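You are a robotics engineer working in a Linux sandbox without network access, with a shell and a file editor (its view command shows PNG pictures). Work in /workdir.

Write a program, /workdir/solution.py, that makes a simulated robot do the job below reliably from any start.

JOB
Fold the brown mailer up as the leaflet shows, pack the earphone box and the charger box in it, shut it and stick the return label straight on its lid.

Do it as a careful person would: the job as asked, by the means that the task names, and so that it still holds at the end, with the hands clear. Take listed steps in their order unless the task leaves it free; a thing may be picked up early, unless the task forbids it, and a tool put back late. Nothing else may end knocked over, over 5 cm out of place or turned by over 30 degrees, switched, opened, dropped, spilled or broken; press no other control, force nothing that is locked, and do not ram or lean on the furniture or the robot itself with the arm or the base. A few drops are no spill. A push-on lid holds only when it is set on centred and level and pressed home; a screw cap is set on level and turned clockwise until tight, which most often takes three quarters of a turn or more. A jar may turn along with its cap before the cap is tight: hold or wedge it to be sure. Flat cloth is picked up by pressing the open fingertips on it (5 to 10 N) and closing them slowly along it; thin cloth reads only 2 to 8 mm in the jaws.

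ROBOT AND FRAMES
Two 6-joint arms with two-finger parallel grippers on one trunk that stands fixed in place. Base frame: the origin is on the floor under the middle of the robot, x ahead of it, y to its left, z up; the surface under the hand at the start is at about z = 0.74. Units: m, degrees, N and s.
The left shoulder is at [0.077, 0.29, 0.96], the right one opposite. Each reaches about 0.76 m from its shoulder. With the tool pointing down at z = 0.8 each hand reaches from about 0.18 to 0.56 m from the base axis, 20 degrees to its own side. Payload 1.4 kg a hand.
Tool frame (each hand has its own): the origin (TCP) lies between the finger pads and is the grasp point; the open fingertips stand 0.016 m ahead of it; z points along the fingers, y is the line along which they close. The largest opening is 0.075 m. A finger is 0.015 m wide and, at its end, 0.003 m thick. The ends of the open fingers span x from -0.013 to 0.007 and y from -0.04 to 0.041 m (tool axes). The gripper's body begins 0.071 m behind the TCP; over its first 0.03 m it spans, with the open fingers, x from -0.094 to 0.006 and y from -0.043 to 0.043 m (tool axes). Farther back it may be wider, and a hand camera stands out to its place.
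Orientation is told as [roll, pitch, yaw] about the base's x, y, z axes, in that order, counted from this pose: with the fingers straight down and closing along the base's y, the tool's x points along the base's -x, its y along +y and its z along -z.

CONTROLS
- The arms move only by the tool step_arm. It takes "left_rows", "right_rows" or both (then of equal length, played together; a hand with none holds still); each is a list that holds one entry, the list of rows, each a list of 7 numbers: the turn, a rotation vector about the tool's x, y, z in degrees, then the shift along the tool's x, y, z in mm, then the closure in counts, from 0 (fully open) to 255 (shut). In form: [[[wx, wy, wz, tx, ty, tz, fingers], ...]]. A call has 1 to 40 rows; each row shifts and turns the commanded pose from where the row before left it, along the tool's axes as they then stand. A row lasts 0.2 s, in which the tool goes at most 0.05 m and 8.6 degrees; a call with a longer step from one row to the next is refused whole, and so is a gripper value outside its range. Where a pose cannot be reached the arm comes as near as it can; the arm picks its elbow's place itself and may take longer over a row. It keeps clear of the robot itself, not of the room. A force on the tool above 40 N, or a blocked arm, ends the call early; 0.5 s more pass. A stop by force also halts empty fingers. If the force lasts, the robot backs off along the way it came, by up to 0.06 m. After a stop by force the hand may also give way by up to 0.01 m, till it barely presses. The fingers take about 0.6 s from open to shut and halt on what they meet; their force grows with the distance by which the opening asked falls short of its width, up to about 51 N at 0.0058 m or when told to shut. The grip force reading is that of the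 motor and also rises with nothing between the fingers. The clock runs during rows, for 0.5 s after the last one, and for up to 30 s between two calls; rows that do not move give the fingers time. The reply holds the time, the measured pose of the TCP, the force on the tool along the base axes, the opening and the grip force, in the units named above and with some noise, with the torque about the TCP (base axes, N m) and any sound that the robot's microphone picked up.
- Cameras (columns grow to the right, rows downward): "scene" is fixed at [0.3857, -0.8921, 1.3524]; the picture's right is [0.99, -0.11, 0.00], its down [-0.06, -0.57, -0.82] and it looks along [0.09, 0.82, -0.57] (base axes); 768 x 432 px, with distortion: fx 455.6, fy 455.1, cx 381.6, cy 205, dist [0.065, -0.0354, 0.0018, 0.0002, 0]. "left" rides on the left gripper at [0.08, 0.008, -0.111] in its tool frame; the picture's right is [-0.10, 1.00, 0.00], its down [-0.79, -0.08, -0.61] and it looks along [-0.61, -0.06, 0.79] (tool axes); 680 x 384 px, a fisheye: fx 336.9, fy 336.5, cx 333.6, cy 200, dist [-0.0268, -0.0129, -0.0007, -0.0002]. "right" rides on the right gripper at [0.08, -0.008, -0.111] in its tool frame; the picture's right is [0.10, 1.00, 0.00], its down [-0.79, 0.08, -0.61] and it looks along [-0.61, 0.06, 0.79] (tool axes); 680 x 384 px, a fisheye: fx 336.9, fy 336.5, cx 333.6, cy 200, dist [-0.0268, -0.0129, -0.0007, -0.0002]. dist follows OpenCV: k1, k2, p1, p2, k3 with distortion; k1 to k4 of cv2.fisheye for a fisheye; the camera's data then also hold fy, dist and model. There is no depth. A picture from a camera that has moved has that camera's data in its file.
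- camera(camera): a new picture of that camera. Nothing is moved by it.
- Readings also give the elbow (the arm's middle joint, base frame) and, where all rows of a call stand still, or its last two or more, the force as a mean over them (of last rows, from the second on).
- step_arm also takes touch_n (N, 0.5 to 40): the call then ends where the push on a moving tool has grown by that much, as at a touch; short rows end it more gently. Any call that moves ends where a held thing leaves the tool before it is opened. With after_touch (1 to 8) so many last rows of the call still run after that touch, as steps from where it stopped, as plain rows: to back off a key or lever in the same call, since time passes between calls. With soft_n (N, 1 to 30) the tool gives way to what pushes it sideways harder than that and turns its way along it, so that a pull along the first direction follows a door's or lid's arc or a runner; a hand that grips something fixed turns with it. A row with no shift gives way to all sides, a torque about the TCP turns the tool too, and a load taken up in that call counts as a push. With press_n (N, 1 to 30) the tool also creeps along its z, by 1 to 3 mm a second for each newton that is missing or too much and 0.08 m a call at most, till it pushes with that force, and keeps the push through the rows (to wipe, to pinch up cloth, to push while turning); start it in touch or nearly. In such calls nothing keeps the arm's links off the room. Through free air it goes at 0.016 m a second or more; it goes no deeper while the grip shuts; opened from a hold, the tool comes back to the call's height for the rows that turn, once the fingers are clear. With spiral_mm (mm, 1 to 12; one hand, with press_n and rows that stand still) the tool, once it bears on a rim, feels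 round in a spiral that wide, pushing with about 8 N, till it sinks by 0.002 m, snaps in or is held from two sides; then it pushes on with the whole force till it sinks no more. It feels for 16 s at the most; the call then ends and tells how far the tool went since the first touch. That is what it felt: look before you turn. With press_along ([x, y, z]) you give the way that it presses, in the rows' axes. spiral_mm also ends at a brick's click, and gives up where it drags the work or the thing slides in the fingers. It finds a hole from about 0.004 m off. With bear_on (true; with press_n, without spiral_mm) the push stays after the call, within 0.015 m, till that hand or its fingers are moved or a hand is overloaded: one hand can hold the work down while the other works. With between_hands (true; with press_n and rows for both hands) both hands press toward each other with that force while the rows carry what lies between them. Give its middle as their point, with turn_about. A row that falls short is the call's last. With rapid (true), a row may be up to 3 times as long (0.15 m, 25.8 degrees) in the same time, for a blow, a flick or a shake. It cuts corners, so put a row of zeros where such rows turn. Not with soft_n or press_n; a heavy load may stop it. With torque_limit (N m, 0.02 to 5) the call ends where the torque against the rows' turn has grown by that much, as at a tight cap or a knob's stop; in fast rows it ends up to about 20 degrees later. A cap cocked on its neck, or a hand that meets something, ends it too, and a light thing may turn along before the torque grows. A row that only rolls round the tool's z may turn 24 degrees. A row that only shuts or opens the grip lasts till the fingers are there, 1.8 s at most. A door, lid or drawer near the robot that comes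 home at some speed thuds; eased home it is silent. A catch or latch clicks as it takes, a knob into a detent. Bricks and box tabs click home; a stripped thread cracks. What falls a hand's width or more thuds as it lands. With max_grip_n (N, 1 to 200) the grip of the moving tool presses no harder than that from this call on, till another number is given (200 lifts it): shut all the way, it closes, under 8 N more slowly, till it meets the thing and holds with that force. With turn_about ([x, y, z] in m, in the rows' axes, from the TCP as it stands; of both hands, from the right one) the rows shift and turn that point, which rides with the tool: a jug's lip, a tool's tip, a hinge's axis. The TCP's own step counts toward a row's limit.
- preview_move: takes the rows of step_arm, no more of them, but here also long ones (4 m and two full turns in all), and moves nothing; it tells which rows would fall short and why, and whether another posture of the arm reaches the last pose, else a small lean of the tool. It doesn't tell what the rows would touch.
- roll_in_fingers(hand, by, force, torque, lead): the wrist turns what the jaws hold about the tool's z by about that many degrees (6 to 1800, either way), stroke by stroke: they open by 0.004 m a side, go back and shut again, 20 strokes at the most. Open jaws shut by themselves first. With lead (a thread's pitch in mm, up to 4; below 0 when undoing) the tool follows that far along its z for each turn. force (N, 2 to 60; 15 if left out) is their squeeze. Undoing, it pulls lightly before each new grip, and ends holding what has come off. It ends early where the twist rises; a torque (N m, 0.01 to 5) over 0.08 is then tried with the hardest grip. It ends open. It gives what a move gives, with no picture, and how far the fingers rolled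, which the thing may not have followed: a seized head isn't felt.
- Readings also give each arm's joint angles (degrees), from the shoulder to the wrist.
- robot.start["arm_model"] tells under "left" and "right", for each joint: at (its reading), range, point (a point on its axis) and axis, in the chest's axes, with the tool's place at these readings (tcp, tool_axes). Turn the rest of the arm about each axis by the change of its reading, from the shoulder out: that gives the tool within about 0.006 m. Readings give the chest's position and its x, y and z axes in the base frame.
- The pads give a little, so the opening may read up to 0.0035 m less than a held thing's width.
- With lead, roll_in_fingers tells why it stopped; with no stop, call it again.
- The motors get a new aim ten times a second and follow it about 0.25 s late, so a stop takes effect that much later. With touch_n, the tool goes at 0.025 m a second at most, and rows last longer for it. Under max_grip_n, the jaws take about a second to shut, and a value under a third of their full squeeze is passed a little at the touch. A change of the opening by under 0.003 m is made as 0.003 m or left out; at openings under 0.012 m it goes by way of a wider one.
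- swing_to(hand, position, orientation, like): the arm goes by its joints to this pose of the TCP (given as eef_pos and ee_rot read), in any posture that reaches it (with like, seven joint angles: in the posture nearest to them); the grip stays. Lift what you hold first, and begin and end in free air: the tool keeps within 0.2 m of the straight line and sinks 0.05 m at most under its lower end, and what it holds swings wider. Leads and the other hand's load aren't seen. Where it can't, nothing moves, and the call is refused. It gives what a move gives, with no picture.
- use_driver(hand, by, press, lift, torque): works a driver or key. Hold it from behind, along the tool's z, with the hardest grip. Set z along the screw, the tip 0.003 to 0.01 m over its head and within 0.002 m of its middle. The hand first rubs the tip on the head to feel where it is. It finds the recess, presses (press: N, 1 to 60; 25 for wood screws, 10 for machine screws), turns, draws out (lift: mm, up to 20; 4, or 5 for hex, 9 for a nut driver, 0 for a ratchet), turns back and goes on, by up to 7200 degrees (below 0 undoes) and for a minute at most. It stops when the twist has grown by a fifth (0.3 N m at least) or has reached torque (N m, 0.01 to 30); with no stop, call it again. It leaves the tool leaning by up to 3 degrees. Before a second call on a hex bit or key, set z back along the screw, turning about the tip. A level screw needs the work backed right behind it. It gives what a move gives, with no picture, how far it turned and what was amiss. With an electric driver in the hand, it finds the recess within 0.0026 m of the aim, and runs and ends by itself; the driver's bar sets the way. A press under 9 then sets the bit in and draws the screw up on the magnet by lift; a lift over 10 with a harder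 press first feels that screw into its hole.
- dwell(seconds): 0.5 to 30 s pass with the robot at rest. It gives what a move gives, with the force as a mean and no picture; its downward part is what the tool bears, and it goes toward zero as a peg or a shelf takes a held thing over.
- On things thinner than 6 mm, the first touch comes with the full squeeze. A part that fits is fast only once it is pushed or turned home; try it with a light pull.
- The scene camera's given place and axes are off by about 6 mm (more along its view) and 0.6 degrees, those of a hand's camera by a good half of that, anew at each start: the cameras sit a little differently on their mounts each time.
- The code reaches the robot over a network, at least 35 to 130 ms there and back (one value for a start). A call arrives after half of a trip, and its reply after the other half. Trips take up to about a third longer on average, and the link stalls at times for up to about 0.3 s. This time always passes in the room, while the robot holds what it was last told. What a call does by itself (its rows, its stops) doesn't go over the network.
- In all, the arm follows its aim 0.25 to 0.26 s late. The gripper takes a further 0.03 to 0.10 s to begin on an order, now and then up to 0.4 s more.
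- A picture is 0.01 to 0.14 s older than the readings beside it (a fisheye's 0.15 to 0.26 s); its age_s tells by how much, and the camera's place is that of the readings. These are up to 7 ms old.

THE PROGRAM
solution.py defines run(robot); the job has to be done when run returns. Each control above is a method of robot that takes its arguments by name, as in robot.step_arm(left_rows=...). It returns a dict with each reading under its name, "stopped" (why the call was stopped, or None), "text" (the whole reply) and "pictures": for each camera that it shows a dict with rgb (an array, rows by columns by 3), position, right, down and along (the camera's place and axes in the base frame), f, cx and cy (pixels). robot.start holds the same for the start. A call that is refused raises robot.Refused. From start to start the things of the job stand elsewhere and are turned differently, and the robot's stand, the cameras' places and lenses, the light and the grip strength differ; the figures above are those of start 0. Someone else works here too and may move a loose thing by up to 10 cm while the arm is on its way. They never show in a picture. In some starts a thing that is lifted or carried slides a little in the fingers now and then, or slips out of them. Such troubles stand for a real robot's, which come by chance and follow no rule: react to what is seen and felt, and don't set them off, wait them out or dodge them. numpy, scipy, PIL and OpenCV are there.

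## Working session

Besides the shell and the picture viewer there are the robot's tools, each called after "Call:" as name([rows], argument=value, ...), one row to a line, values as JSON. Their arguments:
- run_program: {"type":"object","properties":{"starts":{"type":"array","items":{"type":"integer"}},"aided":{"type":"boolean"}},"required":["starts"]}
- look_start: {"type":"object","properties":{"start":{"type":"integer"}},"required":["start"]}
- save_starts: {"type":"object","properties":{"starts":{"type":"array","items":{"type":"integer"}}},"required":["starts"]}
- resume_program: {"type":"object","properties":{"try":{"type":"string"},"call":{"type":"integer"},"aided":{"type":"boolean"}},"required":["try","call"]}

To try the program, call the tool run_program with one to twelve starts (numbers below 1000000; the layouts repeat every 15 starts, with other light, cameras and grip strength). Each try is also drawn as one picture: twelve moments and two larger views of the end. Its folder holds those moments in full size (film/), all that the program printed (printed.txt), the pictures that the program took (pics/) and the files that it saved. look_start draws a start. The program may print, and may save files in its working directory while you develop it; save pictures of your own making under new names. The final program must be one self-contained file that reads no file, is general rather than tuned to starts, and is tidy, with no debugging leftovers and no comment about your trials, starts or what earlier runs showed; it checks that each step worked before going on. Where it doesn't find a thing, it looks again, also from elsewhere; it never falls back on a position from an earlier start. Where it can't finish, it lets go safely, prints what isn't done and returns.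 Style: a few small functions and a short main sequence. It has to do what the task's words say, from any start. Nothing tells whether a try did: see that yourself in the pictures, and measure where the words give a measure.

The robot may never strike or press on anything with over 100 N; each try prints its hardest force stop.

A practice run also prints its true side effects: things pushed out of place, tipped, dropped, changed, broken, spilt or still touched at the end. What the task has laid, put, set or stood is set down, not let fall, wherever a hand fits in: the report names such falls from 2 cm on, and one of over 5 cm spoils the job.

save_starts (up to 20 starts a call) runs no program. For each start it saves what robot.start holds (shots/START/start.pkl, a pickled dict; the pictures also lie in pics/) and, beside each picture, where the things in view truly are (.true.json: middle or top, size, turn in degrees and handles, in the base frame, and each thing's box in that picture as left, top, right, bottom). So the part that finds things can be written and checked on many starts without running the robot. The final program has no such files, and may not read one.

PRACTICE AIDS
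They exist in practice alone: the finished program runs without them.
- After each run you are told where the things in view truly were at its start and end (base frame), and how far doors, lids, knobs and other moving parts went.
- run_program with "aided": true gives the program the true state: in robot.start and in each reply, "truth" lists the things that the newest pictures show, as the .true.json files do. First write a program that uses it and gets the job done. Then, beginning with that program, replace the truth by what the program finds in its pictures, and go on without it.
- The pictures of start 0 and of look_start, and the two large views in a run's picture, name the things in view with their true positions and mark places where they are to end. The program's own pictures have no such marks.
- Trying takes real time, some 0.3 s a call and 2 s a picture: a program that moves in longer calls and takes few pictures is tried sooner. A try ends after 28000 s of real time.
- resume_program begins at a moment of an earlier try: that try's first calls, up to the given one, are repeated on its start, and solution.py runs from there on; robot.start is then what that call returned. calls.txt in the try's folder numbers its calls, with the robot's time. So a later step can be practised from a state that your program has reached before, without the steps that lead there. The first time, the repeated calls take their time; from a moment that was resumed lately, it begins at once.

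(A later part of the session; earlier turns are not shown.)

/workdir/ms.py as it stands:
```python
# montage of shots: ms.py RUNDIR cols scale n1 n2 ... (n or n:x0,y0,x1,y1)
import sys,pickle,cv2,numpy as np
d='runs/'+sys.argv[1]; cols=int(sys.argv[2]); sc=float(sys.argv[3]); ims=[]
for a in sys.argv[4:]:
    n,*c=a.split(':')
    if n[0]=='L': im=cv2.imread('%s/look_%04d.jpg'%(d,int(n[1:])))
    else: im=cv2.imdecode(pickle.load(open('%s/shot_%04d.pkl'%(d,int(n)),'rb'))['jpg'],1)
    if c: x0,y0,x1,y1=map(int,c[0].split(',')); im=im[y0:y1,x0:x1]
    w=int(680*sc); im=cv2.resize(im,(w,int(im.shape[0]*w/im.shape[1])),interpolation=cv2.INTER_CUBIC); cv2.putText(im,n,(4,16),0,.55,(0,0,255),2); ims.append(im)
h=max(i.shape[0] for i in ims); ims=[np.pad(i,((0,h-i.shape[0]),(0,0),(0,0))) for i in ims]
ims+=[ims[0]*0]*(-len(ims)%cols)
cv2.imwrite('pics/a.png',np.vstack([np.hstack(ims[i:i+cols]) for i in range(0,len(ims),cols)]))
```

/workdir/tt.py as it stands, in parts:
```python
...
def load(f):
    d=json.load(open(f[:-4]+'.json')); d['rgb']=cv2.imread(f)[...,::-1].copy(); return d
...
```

View /workdir/runs/081_start220/film.png

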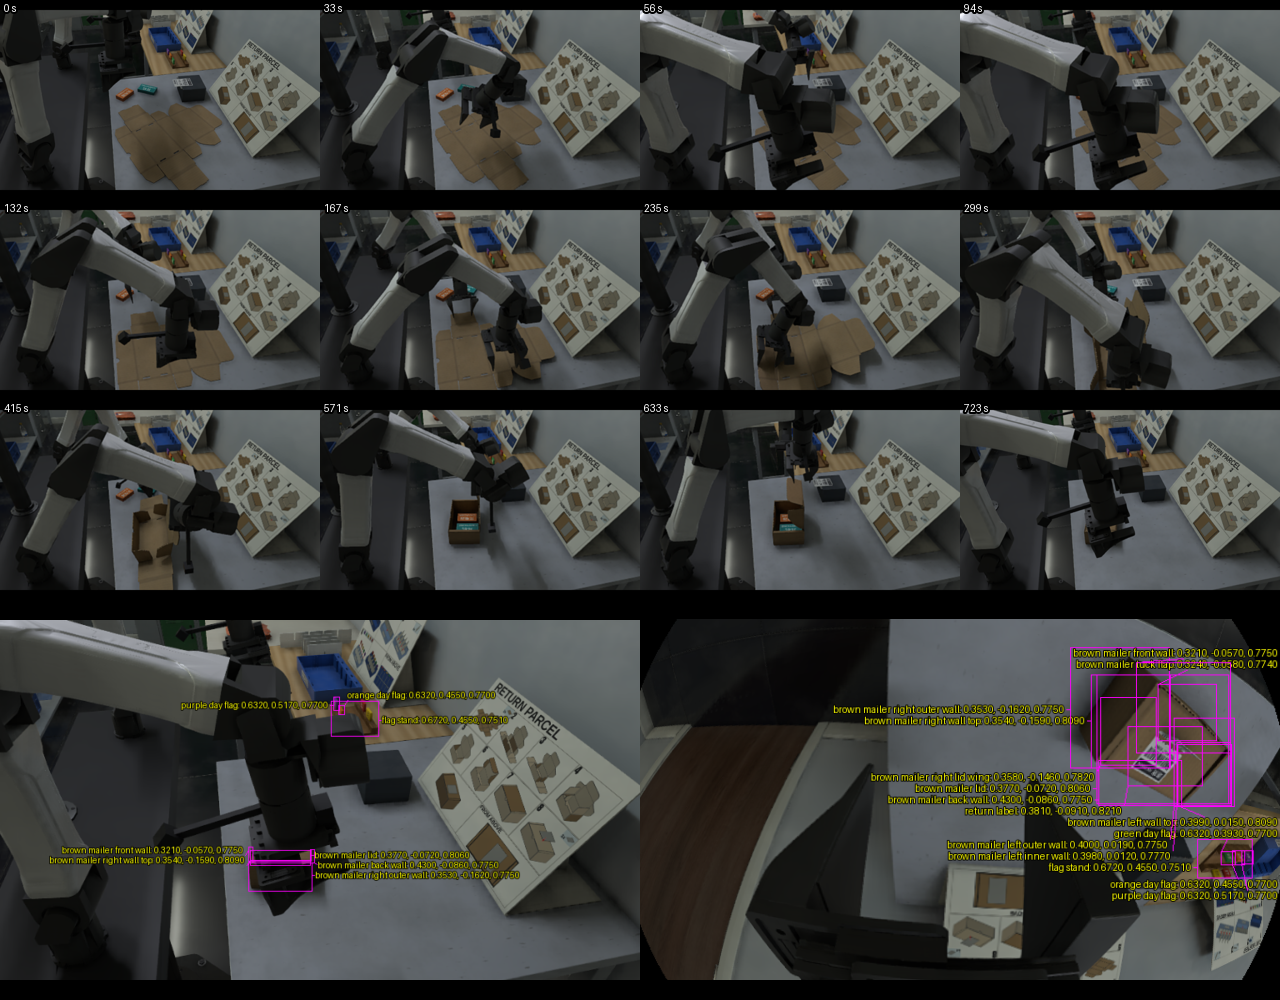

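```bash
cd /workdir && ls runs/081_start220/shot_05* && python3 ms.py 081_start220 3 1 509 513 516 526 534 539
```

```text
runs/081_start220/shot_0509.pkl
runs/081_start220/shot_0513.pkl
runs/081_start220/shot_0516.pkl
runs/081_start220/shot_0526.pkl
runs/081_start220/shot_0534.pkl
runs/081_start220/shot_0537.pkl
runs/081_start220/shot_0539.pkl
```

View /workdir/pics/a.png

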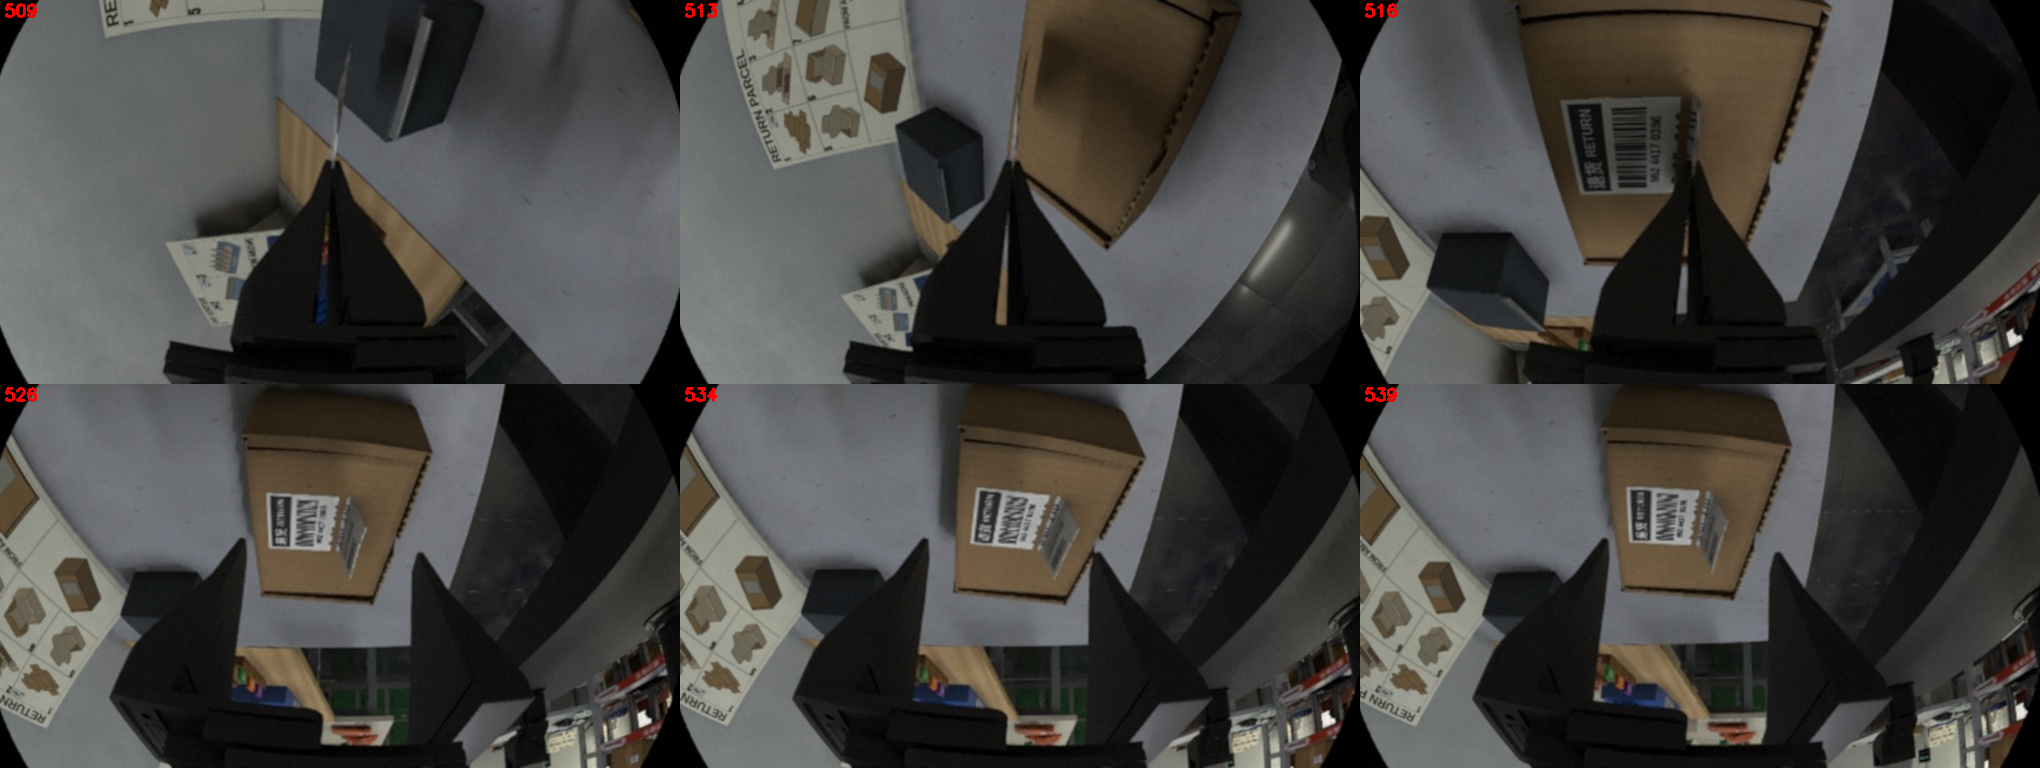

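```bash
cd /workdir && for d in runs/07[1-9]* runs/08*; do if grep -q "pinned" $d/log.txt 2>/dev/null; then echo "## $d"; awk '/label grasp/{f=1} f' $d/log.txt | grep -v "^==\|^look\|ANG\|at label" | cut -c1-170; fi; done
```

```text
## runs/079_start211
  502 label grasp right (90, 55) cost 0
  506 find label 0.78 [616. 115.] -64 is [625. 112. 815.] yaw -64.0 tilt 0 z [0.814, 0.816]
  512 [  0.2 -28.2  75. ]
  515 is [594.  98. 893.] yaw -64.0 tilt 40 z [0.866, 0.92]
  521 is [ 404. -102.  817.] yaw -105.0 tilt 2 z [0.807, 0.827] true [406. -85.] -105.0
  523 is [ 414. -102.  821.] yaw -105.0 tilt 2 z [0.807, 0.836] true [407. -83.] -105.0
  525 is [ 407. -100.  820.] yaw -105.0 tilt 2 z [0.807, 0.834] true [405. -82.] -106.0
  527 is [402. -99. 819.] yaw -105.0 tilt 0 z [0.81, 0.829] true [404. -82.] -106.0
  529 is [401. -98. 808.] yaw -104.0 tilt 2 z [0.806, 0.81] true [407. -82.] -105.0
  531 is [401. -98. 808.] yaw -104.0 tilt 2 z [0.806, 0.81] true [407. -82.] -105.0
  539 stuck 0.35 [-5.9 10.9] 4.6 is [ 414. -103.  808.] yaw -101.0 tilt 2 z [0.806, 0.81] true [418. -86.] -101.0
!! FAILED 540 the label is not on the lid ['stick_label:562', 'require:85']
GAVE UP stick the label on the label is not on the lid
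## runs/080_start224
  481 label grasp right (1, 0) 55 cost 0
  485 find label 0.77 [664.  19.] -89 is [678.  36. 815.] yaw -88.0 tilt 0 z [0.814, 0.816]
  491 [  0.1 -27.7  76.1]
  495 find label 0.16 [706. 111.] -90 is [642.  34. 885.] yaw -87.0 tilt 41 z [0.858, 0.913]
  502 is [423. -95. 822.] yaw -95.0 tilt 2 z [0.807, 0.836] true [408. -74.] -96.0
  511 is [402. -94. 809.] yaw -96.0 tilt 2 z [0.807, 0.81] true [401. -74.] -97.0
  524 stuck 0.93 [2.  0.3] 3.3 is [420. -98. 809.] yaw -94.0 tilt 2 z [0.807, 0.81] true [419. -77.] -95.0
ALL DONE
## runs/081_start220
  495 label grasp right (1, 12) 55 cost 3
  499 find label 0.80 [582. 106.] -94 is [598. 109. 815.] yaw -95.0 tilt 0 z [0.814, 0.816]
  505 [ -1.  -29.5  75.9]
  509 find label 0.18 [766. 101.] -96 is [560. 110. 888.] yaw -94.0 tilt 41 z [0.86, 0.916]
  516 is [410. -95. 821.] yaw -101.0 tilt 2 z [0.807, 0.836] true [398. -76.] -100.0
  526 is [402. -95. 821.] yaw -102.0 tilt 2 z [0.807, 0.835] true [396. -76.] -101.0
  539 stuck 0.73 [-0.3  1. ] -2.4 is [381. -91. 821.] yaw -105.0 tilt 2 z [0.807, 0.834] true [376. -72.] -105.0
ALL DONE
## runs/081_start222
  562 label grasp right (1, 0) 55 cost 2
  566 find label 0.76 [430. 153.] -85 is [413. 158. 815.] yaw -84.0 tilt 0 z [0.814, 0.816]
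  572 [ -1.3 -28.2  75.3]
  576 find label 0.21 [347. 174.] -92 is [374. 150. 891.] yaw -83.0 tilt 40 z [0.863, 0.918]
  583 is [ 448. -196.  821.] yaw -98.0 tilt 2 z [0.807, 0.835] true [ 448. -167.] -98.0
  592 is [ 440. -196.  808.] yaw -98.0 tilt 2 z [0.806, 0.81] true [ 453. -169.] -98.0
  602 stuck 0.81 [ 11.1 -11.3] 3.7 is [ 455. -200.  808.] yaw -97.0 tilt 2 z [0.806, 0.81] true [ 469. -172.] -98.0
ALL DONE
## runs/081_start238
  536 label grasp right (1, 0) 55 cost 0
  540 find label 0.76 [487. 195.] -74 is [490. 195. 815.] yaw -73.0 tilt 0 z [0.814, 0.816]
  546 [ -1.  -28.5  75.1]
  550 find label 0.16 [577. 129.] -67 is [456. 184. 892.] yaw -73.0 tilt 41 z [0.864, 0.919]
  557 is [ 380. -173.  821.] yaw -105.0 tilt 2 z [0.807, 0.836] true [ 378. -146.] -106.0
  566 is [ 367. -169.  808.] yaw -106.0 tilt 2 z [0.807, 0.81] true [ 378. -145.] -107.0
  579 stuck 0.93 [ 8.9 -5.8] 2.0 is [ 385. -175.  808.] yaw -105.0 tilt 2 z [0.807, 0.81] true [ 396. -151.] -106.0
ALL DONE
```

```bash
cd /workdir && for d in 081_start220 081_start238 081_start222; do echo "## $d"; grep "stick_label\|smooth_label" runs/$d/trace.txt | grep " r tip" | cut -c1-135; done; grep -i "label" runs/081_start220/printed.txt | head; python3 - <<'E'
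import pickle
p=pickle.load(open('/workdir/runs/081_start220/shot_0526.pkl','rb'))
print(p['truth']['return label'])
p=pickle.load(open('/workdir/runs/081_start238/shot_0566.pkl','rb'))
print(p['truth']['return label'])
E
```

```text
## 081_start220
## 081_start238
## 081_start222
{'name': 'return label', 'centre': [0.402, -0.095, 0.821], 'size': [0.06, 0.085, 0.0], 'yaw': -102.0, 'tilt': 2, 'foot_top_z': [0.807, 0.835]}
{'name': 'return label', 'centre': [0.367, -0.169, 0.808], 'size': [0.06, 0.085, 0.0], 'yaw': -106.0, 'tilt': 2, 'foot_top_z': [0.807, 0.81]}
```

```bash
cd /workdir && echo 220; sed -n '/^51[2-9] /p;/^52[0-9] /p;/^53[0-3] /p' runs/081_start220/trace.txt | grep " r tip" | cut -c1-125; echo 238;  sed -n '/^55[4-9] /p;/^56[0-3] /p' runs/081_start238/trace.txt | grep " r tip" | cut -c1-125; python3 ms.py 079_start211 3 1.6 521:130,0,555,240 523:130,0,555,240 525:130,0,555,240 527:130,0,555,240 529:130,0,555,240 531:130,0,555,240
```

```text
220
512 690.8 step move r tip [ 22.5 -18.4 149. ] goal [ 25.6 -17.8 150.3] F [0.3 0.4 0.8] op 0.5 q [ 55.   6. 131.   5. 123. -38
514 693.9 step move r tip [ 25.8 -26.1  84.1] goal [ 26. -28.  78.] F [ 1.1 -0.1  2.5] op 0.5 q [ 56.  17. 140. -14. 125. -36
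515 697.9 step move r tip [ 22.2 -12.3  80.7] goal [ 26. -28.  70.] F [0.4 0.2 6.7] op 0.5 q [ 33.  30.  99.  43.  77. -43.]
517 699.0 step move r tip [ 23.8 -20.3  76.1] goal [ 26.  -29.6  70.7] F [0.  2.6 5.7] op 9.7 q [ 33.  30. 100.  43.  77. -43
518 700.0 step move r tip [ 27.2 -29.2  72.6] goal [ 26.  -32.   71.8] F [0.8 1.5 3. ] op 24.8 q [ 34.  30. 101.  43.  77. -4
519 701.0 step move r tip [ 27.7 -37.3  74.4] goal [ 26.  -35.3  73.1] F [-0.2  0.7  5.2] op 44.8 q [ 34.  30. 101.  44.  76.
520 702.0 step move r tip [ 27.4 -40.4  74.9] goal [ 26.  -36.4  73.6] F [-0.3  1.6  5.7] op 51.6 q [ 34.  29. 102.  44.  76.
521 703.6 step move r tip [ 26.  -38.6 114.2] goal [ 26.1 -36.8 113.6] F [-0.1 -0.   0. ] op 51.6 q [ 34.  26.  97.  52.  76.
523 706.4 step move r tip [ 90.1  -0.1 150.1] goal [ 90.2  -0.3 150.1] F [-1.9  2.4  0.5] op 74.8 q [ 22.  12. 108.  48.  73.
524 707.2 step move r tip [ 91.9  -0.2 149.7] goal [ 90.2  -0.3 150.1] F [-1.   1.2  0.8] op 74.8 q [ 21.  12. 108.  48.  73.
525 708.0 step move r tip [ 92.   -0.2 149.7] goal [ 90.2  -0.3 150.1] F [-1.4  1.9  0.5] op 74.8 q [ 21.  12. 108.  48.  73.
527 711.0 step move r tip [21.6 -1.5 70.3] goal [20.  2. 70.] F [ 1.  -0.4  9. ] op 8.6 q [ 33.  29. 103.  35.  80. -42.]
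528 712.0 step move r tip [21.4 -0.9 70.8] goal [20.  2. 70.] F [-0.4  0.3  7.9] op 24.0 q [ 33.  29. 103.  35.  80. -42.]
529 713.0 step move r tip [20.4  2.3 71.3] goal [20.  2. 70.] F [ 0.4 -0.9  7.5] op 45.1 q [ 33.  29. 103.  34.  80. -42.]
530 713.8 step move r tip [19.7  3.8 70.8] goal [20.  2. 70.] F [-0.8  0.6  6.4] op 59.4 q [ 33.  29. 103.  34.  81. -42.]
531 714.8 step move r tip [18.7  5.  70.6] goal [20.  2. 70.] F [-0.5  0.8  7.7] op 72.4 q [ 33.  29. 103.  34.  81. -42.]
532 716.6 step move r tip [ 91.5  -1.7 149.9] goal [ 90.   -0.  150.1] F [-0.8  1.5 -0.3] op 72.4 q [ 22.  11. 109.  46.  74.
533 717.4 step move r tip [ 91.9  -1.8 150. ] goal [ 90.   -0.  150.1] F [-0.8  1.4 -0.7] op 72.4 q [ 22.  11. 109.  46.  74.
238
555 757.6 step move r tip [ 27.3 -28.6  78.9] goal [ 26. -28.  78.] F [-1.1 -0.2  2.9] op 0.2 q [ 52.  16. 139.   3. 130. -28
556 761.6 step move r tip [ 27.4 -18.6  78.8] goal [ 26. -28.  70.] F [0.7 0.8 9.5] op 0.2 q [ 28.  29. 103.  52.  85. -44.]
558 763.2 step move r tip [ 24.8 -24.9  74.2] goal [ 26.  -29.6  70.7] F [-1.8  1.5  3.2] op 9.1 q [ 28.  29. 104.  51.  84. 
559 764.1 step move r tip [ 24.7 -29.   71.4] goal [ 26.  -32.   71.7] F [-1.2  1.7  3.7] op 24.7 q [ 29.  29. 104.  51.  83.
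560 765.1 step move r tip [ 24.9 -36.7  73.1] goal [ 26.  -35.3  73.1] F [-0.9  2.1  3.5] op 44.6 q [ 29.  29. 105.  51.  83.
561 766.1 step move r tip [ 25.1 -39.3  73.8] goal [ 26.  -36.4  73.6] F [-1.   1.2  4.8] op 51.6 q [ 29.  29. 105.  52.  83.
562 767.6 step move r tip [ 22.8 -38.9 113.6] goal [ 26.1 -36.8 113.6] F [0.8 0.  0. ] op 51.6 q [ 30.  25. 100.  59.  83. -4
```

View /workdir/pics/a.png

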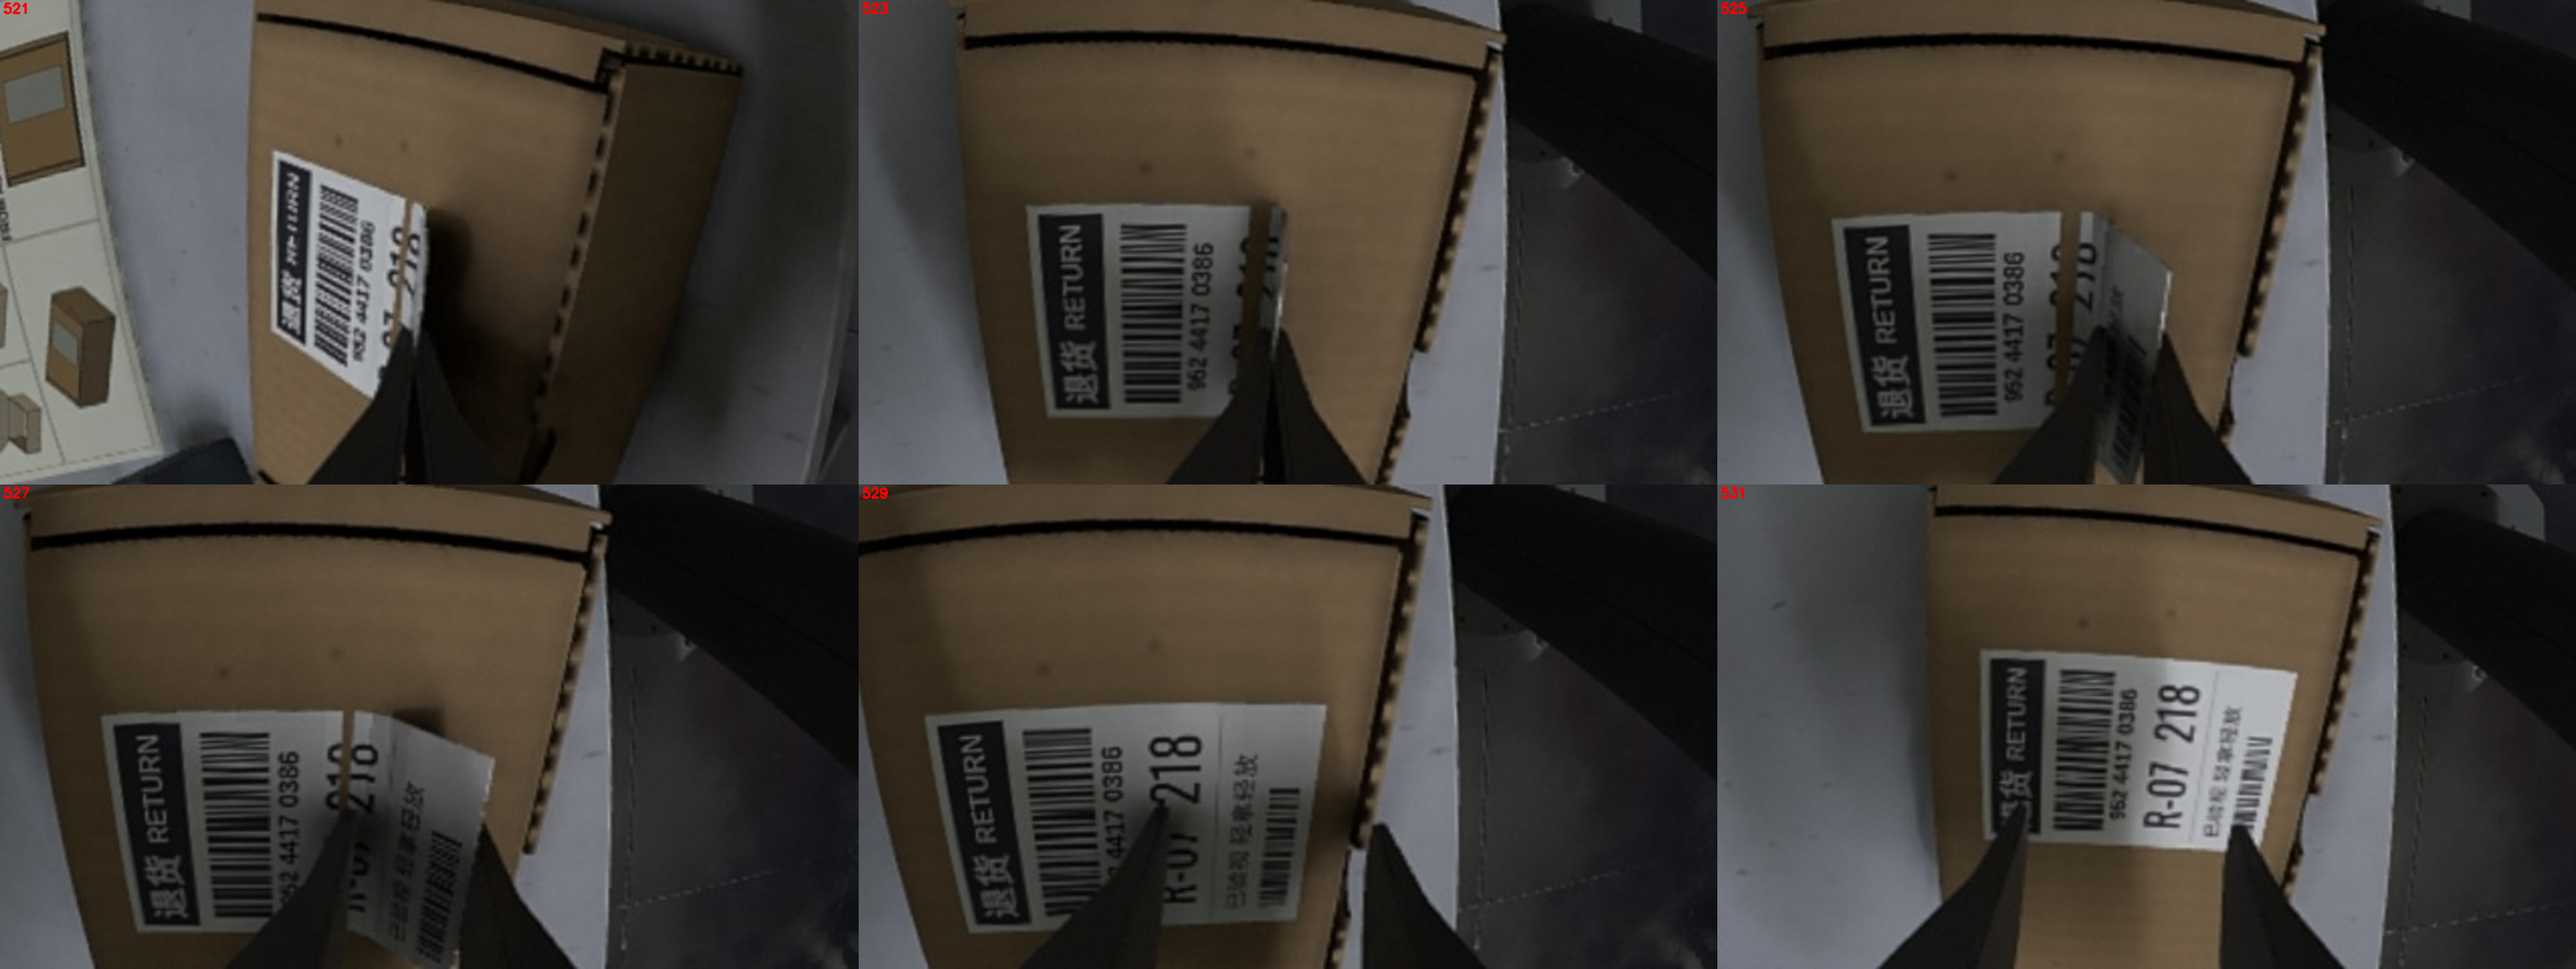

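```bash
cd /workdir && awk '/DONE pack the charger/{f=1} /DONE shut the lid/{f=0} f' runs/081_start222/log.txt | cut -c1-200; sed -n '/^44[5-9] /p;/^45[0-9] /p;/^46[0-4] /p' runs/081_start222/trace.txt | cut -c1-150
```

```text
== DONE pack the charger box (cpu 2) resume at 396 t 580.1
look 400 l  434 0.84 d [0.4 1.5 8.4] box [ 432. -141.] -105 true [ 424. -136.] -104.0 lid -1(-0)
look 405 r  164 0.62 d [-4.   2.9  2. ] box [ 430. -145.] -106 true [ 421. -143.] -104.0 lid -0(-0)
look 408 r  104 0.49 d [ 0.8 -1.8 -0.4] box [ 430. -145.] -105 true [ 420. -143.] -104.0 lid -0(-0)
  ANG flap 421 ([0.416, -0.144, 0.743], -105.0, 2) back=90 flap=138 Lwing=2 lid=1
look 425 r  178 0.63 d [-6.5  9.6 -0.8] box [ 422. -149.] -106 true [ 417. -145.] -105.0 lid -4(-1) flap 70(71)
== DONE fold the flap (cpu 2) resume at 424 t 609.2
look 428 r  187 0.73 d [-0.9 -1.6 -1.4] box [ 421. -150.] -106 true [ 417. -145.] -105.0 lid -3(-1) flap 69(71)
flat     442 r tip [ 61.3  56.6 114.3] goal [ 57.  56. 116.] F [ 0.7 -1.   0.2] op 5.2
  ANG flat 443 ([0.417, -0.143, 0.742], -105.0, 0) flap=70 Rwing=172
DESYNC   447 l tip [171.   57.5 140.6] goal [170.   57.8 150.1] F [-0.2  1.4 -0.5] op 40.3
look 449 l  126 0.45 d [-3.2  1.2  0.3] box [ 433. -156.] -100 true [ 421. -141.] -108.0 lid -6(-0)
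flat     463 l tip [ 62.9  56.4 117.4] goal [ 57.  56. 116.] F [ 3.9 -4.1  0.2] op 3.3
  ANG flat 464 ([0.422, -0.145, 0.742], -105.0, 0) Linner=98
!! FAILED 464 the left wing is not folded flat ['fold_wings:465', 'fold_wing:454', 'require:85']
  ANG failed 467  front=90
== failure resume at 463 t 642.5
  478 second guess (110, np.float64(0.37800687285223367)) (110, np.float64(0.3767123287671233)) [ 445.4 -160. ] -95.34651498958556
look 478 l  110 0.38 d [-3.1 -1.5  0.7] box [ 445. -159.] -96 true [ 424. -149.] -108.0 lid -6(-1)
  IK SHORT 481 7.3 [('r', array([ -23.,   48.,   70.,   87.,   27., -117.]))]
look 483 r  200 0.52 d [-13.3   8.7   0.2] box [ 445. -168.] -99 true [ 438. -164.] -95.0 lid -2(0) flap 71(70)
flat     497 r tip [ 58.9  53.3 115. ] goal [ 57.  56. 116.] F [ 1.7 -3.1  0.7] op 5.6
  ANG flat 498 ([0.436, -0.161, 0.742], -97.0, 0) 
look 502 l  140 0.54 d [-2.1  1.   0.3] box [ 451. -168.] -97 true [ 441. -158.] -101.0 lid -3(-1)
flat     516 l tip [ 60.3  53.7 115.8] goal [ 57.  56. 116.] F [ 3.4 -2.9  0.4] op 5.5
  ANG flat 517 ([0.442, -0.159, 0.742], -99.0, 0) Lwing=172
  IK SHORT 519 4.5 [('r', array([ -21.,   48.,   76.,   83.,   26., -117.]))]
look 524 l  199 0.80 d [ 8.4 -6.2 -2.6] box [ 453. -177.] -98 true [ 449. -167.] -97.0 lid 1(-0) flap 68(70) Lwing 97(100) Rwing 96(103)
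== DONE fold the wings (cpu 4) resume at 523 t 712.0
look 527 l  171 0.78 d [-0.3  0.  -0.7] box [ 453. -177.] -98 true [ 449. -167.] -97.0 lid 1(-0) flap 69(70)
look 530 r  110 0.57 d [3.9 2.1 1.3] box [ 455. -171.] -99 true [ 449. -167.] -97.0 lid 1(-0) flap 70(70)
look 533 r  73 0.85 d [ 1.7 -1.6  0.8] box [ 455. -171.] -99 true [ 449. -167.] -97.0 lid 1(-0) flap 69(70)
  IK SHORT 534 6.6 [('r', array([ 13.,  48.,  43.,  87.,  69., -68.]))]
  IK SHORT 535 2.9 [('r', array([ 14.,  48.,  50.,  83.,  69., -68.]))]
corner 8 536 r tip [  6.9   6.1 156. ] goal [  8.   11.9 160.2] F [-0.9  1.3  5.7] op 35.0
  ANG  537 ([0.45, -0.167, 0.741], -97.0, 0) flap=115 Lwing=100 lid=12 Rwing=103
corner 17 538 r tip [  6.4   0.3 153.8] goal [  8.   -1.9 152.1] F [0.8 1.1 8.3] op 35.0
  ANG  539  lid=14
corner 26 540 r tip [  7.   -9.2 145.9] goal [  8.  -14.3 141.9] F [-0.5  1.2  6.5] op 39.6
  ANG  541  lid=19
corner 36 542 r tip [  7.2 -22.9 133.2] goal [  8.  -26.  128.5] F [-0.1  1.   6.3] op 39.7
  ANG  543  lid=29
corner 46 544 r tip [  7.6 -34.8 117. ] goal [  8.  -35.1 113.3] F [0.1 0.7 5.7] op 39.6
  ANG  545  lid=41
look 547 l  259 0.85 d [9.8 1.8 1.8] box [ 453. -180.] -98 true [ 450. -167.] -97.0 lid 42(41) flap 112(115)
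corner 58 548 r tip [  8.6 -48.6  91.4] goal [  8.  -42.3  93.7] F [0.3 0.3 2.7] op 39.5
  ANG  549  flap=109 lid=60
corner 65 550 r tip [  8.7 -52.2  76.1] goal [  8.  -44.6  81.5] F [-1.2  1.   2.3] op 39.5
  ANG  551  flap=106 lid=70
corner 72 552 r tip [  8.5 -53.1  62.8] goal [  8.  -45.5  69.1] F [-0.8  0.1  3.3] op 39.3
  ANG  553  flap=105 lid=78
  ANG pushed 556 ([0.448, -0.168, 0.741], -98.0, 0) flap=100
home     557 r tip [ 11.  -25.6  66.7] goal [  8.  -20.5  70. ] F [-0.1  0.1 15.3] op 60.4
look 561 r  205 0.85 d [-0.1  5.8  2.1] box [ 453. -171.] -99 true [ 447. -168.] -98.0 lid 84(91)
  ANG shut 562 ([0.447, -0.168, 0.741], -98.0, 0) flap=88 lid=91
445 627.1 step move l tip [170.2  58.8 142. ] goal [170.   57.8 150.1] F [ 0.7 -0.5  0.1] op 40.3 q [ 16.  69.  33.  76.  20. -83.]
446 627.8 step move l tip [171.   57.5 140.6] goal [170.   57.8 150.1] F [ 0.2  1.5 -0.3] op 40.3 q [ 16.  69.  33.  76.  20. -83.]
447 628.6 step move l tip [171.   57.5 140.6] goal [170.   57.8 150.1] F [-0.2  1.4 -0.5] op 40.3 q [ 16.  69.  33.  76.  20. -83.]
448 629.4 swin view l tip [169.8  56.6 141.1] goal [170.   57.8 150.1] F [ 1.6  1.  -0.9] op 40.3 q [ 16.  69.  33.  76.  20. -83.]
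450 631.8 step move l tip [132.8  90.2 109.2] goal [133.3  94.2 116.3] F [-0.9  2.4 -0.8] op 55.3 q [ 20.  54.  75.   7.  30. -37.]
451 632.5 step move l tip [128.7  78.2 114.9] goal [131.9  87.2 116. ] F [-0.8 -0.4  0.1] op 55.3 q [ 20.  55.  71.  16.  26. -42.]
451 632.5 step move r tip [ 62.5  37.7 114.3] goal [ 62.5  37.7 114.3] F [-0.3 -0.4  0.1] op 5.0 q [-10.  30. 111.  28.  22. -76.]
452 633.4 step move l tip [123.9  67.3 112.8] goal [129.2  80.1 116. ] F [ 0.1 -4.5  0.7] op 55.3 q [ 21.  57.  66.  26.  23. -50.]
452 633.4 step move r tip [ 62.5  37.7 114.2] goal [ 62.5  37.7 114.3] F [-0.8 -0.2  1.1] op 5.0 q [-10.  30. 111.  28.  22. -76.]
453 634.1 step move l tip [114.8  61.3 116. ] goal [123.8  69.8 116.1] F [ 0.4 -5.3 -0.2] op 55.3 q [ 22.  59.  60.  34.  22. -57.]
453 634.1 step move r tip [ 62.4  37.7 114.2] goal [ 62.5  37.7 114.3] F [ 0.7 -0.7  1.1] op 5.0 q [-10.  30. 111.  28.  22. -76.]
454 634.9 step move l tip [114.2  58.  111.2] goal [117.8  59.4 116.1] F [ 1.1  3.6 -0.5] op 55.3 q [ 22.  57.  65.  30.  23. -56.]
454 634.9 step move r tip [ 62.4  37.7 114.3] goal [ 62.5  37.7 114.3] F [ 2.1 -0.2  1.5] op 5.0 q [-10.  30. 111.  28.  22. -76.]
455 635.7 step move l tip [107.2  55.7 122.6] goal [109.6  51.1 116.1] F [-0.1  2.5 -0.1] op 55.3 q [ 23.  54.  70.  24.  24. -54.]
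455 635.7 step move r tip [ 62.4  37.7 114.3] goal [ 62.5  37.7 114.3] F [-1.  -0.3  2.4] op 5.0 q [-10.  30. 111.  28.  22. -76.]
456 636.4 step move l tip [ 98.4  51.1 119.3] goal [ 99.8  45.2 116. ] F [-0.5  3.  -1.1] op 55.3 q [ 24.  53.  73.  19.  25. -51.]
456 636.4 step move r tip [ 62.4  37.8 114.2] goal [ 62.5  37.7 114.3] F [ 0.5 -0.3  1.5] op 5.0 q [-10.  30. 111.  28.  22. -76.]
457 637.2 step move l tip [ 89.1  50.4 120. ] goal [ 89.   41.9 116. ] F [0.2 3.9 0.2] op 55.3 q [ 25.  52.  74.  16.  26. -48.]
457 637.2 step move r tip [ 62.4  37.8 114.2] goal [ 62.5  37.7 114.3] F [-0.2 -0.2  0.5] op 5.0 q [-10.  30. 111.  28.  22. -76.]
458 637.9 step move l tip [ 81.9  52.7 122.4] goal [ 78.1  42.6 115.9] F [ 0.2 -2.6 -0.3] op 55.3 q [ 26.  52.  73.  15.  27. -47.]
458 637.9 step move r tip [ 62.4  37.8 114.2] goal [ 62.5  37.7 114.3] F [ 0.1 -0.4  0.4] op 5.0 q [-10.  30. 111.  28.  22. -76.]
459 638.7 step move l tip [ 72.   55.9 118.6] goal [ 67.6  46.  115.8] F [ 1.5 -4.   0.9] op 55.3 q [ 27.  54.  71.  14.  28. -45.]
459 638.7 step move r tip [ 62.3  37.7 114.1] goal [ 62.5  37.7 114.3] F [ 1.  -0.   0.2] op 5.0 q [-10.  30. 111.  28.  22. -76.]
460 639.5 step move l tip [ 64.7  59.3 117.4] goal [ 60.2  50.7 115.8] F [ 1.1 -3.4  0.6] op 55.3 q [ 28.  56.  68.  15.  28. -44.]
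460 639.5 step move r tip [ 62.2  37.7 114.1] goal [ 62.5  37.7 114.3] F [ 0.6 -0.7 -0.4] op 5.0 q [-10.  30. 111.  28.  22. -76.]
461 640.2 step move l tip [ 62.5  56.5 116.7] goal [ 60.1  50.8 116. ] F [ 0.3 -2.8  0.8] op 55.3 q [ 28.  56.  67.  17.  28. -44.]
461 640.2 step move r tip [ 62.3  37.8 114.1] goal [ 62.5  37.7 114.3] F [-1.2 -0.5 -0.2] op 5.0 q [-10.  30. 111.  28.  22. -76.]
462 641.2 step move l tip [ 62.4  57.2 116.9] goal [ 57.  51. 116.] F [ 2.1 -2.9  1.3] op 30.3 q [ 28.  56.  67.  16.  28. -43.]
463 642.5 step move l tip [ 62.9  56.4 117.4] goal [ 57.  56. 116.] F [ 3.9 -4.1  0.2] op 3.3 q [ 28.  57.  66.  18.  27. -45.]
463 642.5 step move r tip [ 64.5  41.7 114.2] goal [ 62.5  37.7 114.3] F [1.5 1.3 1.2] op 5.2 q [-10.  30. 111.  28.  22. -77.]
```

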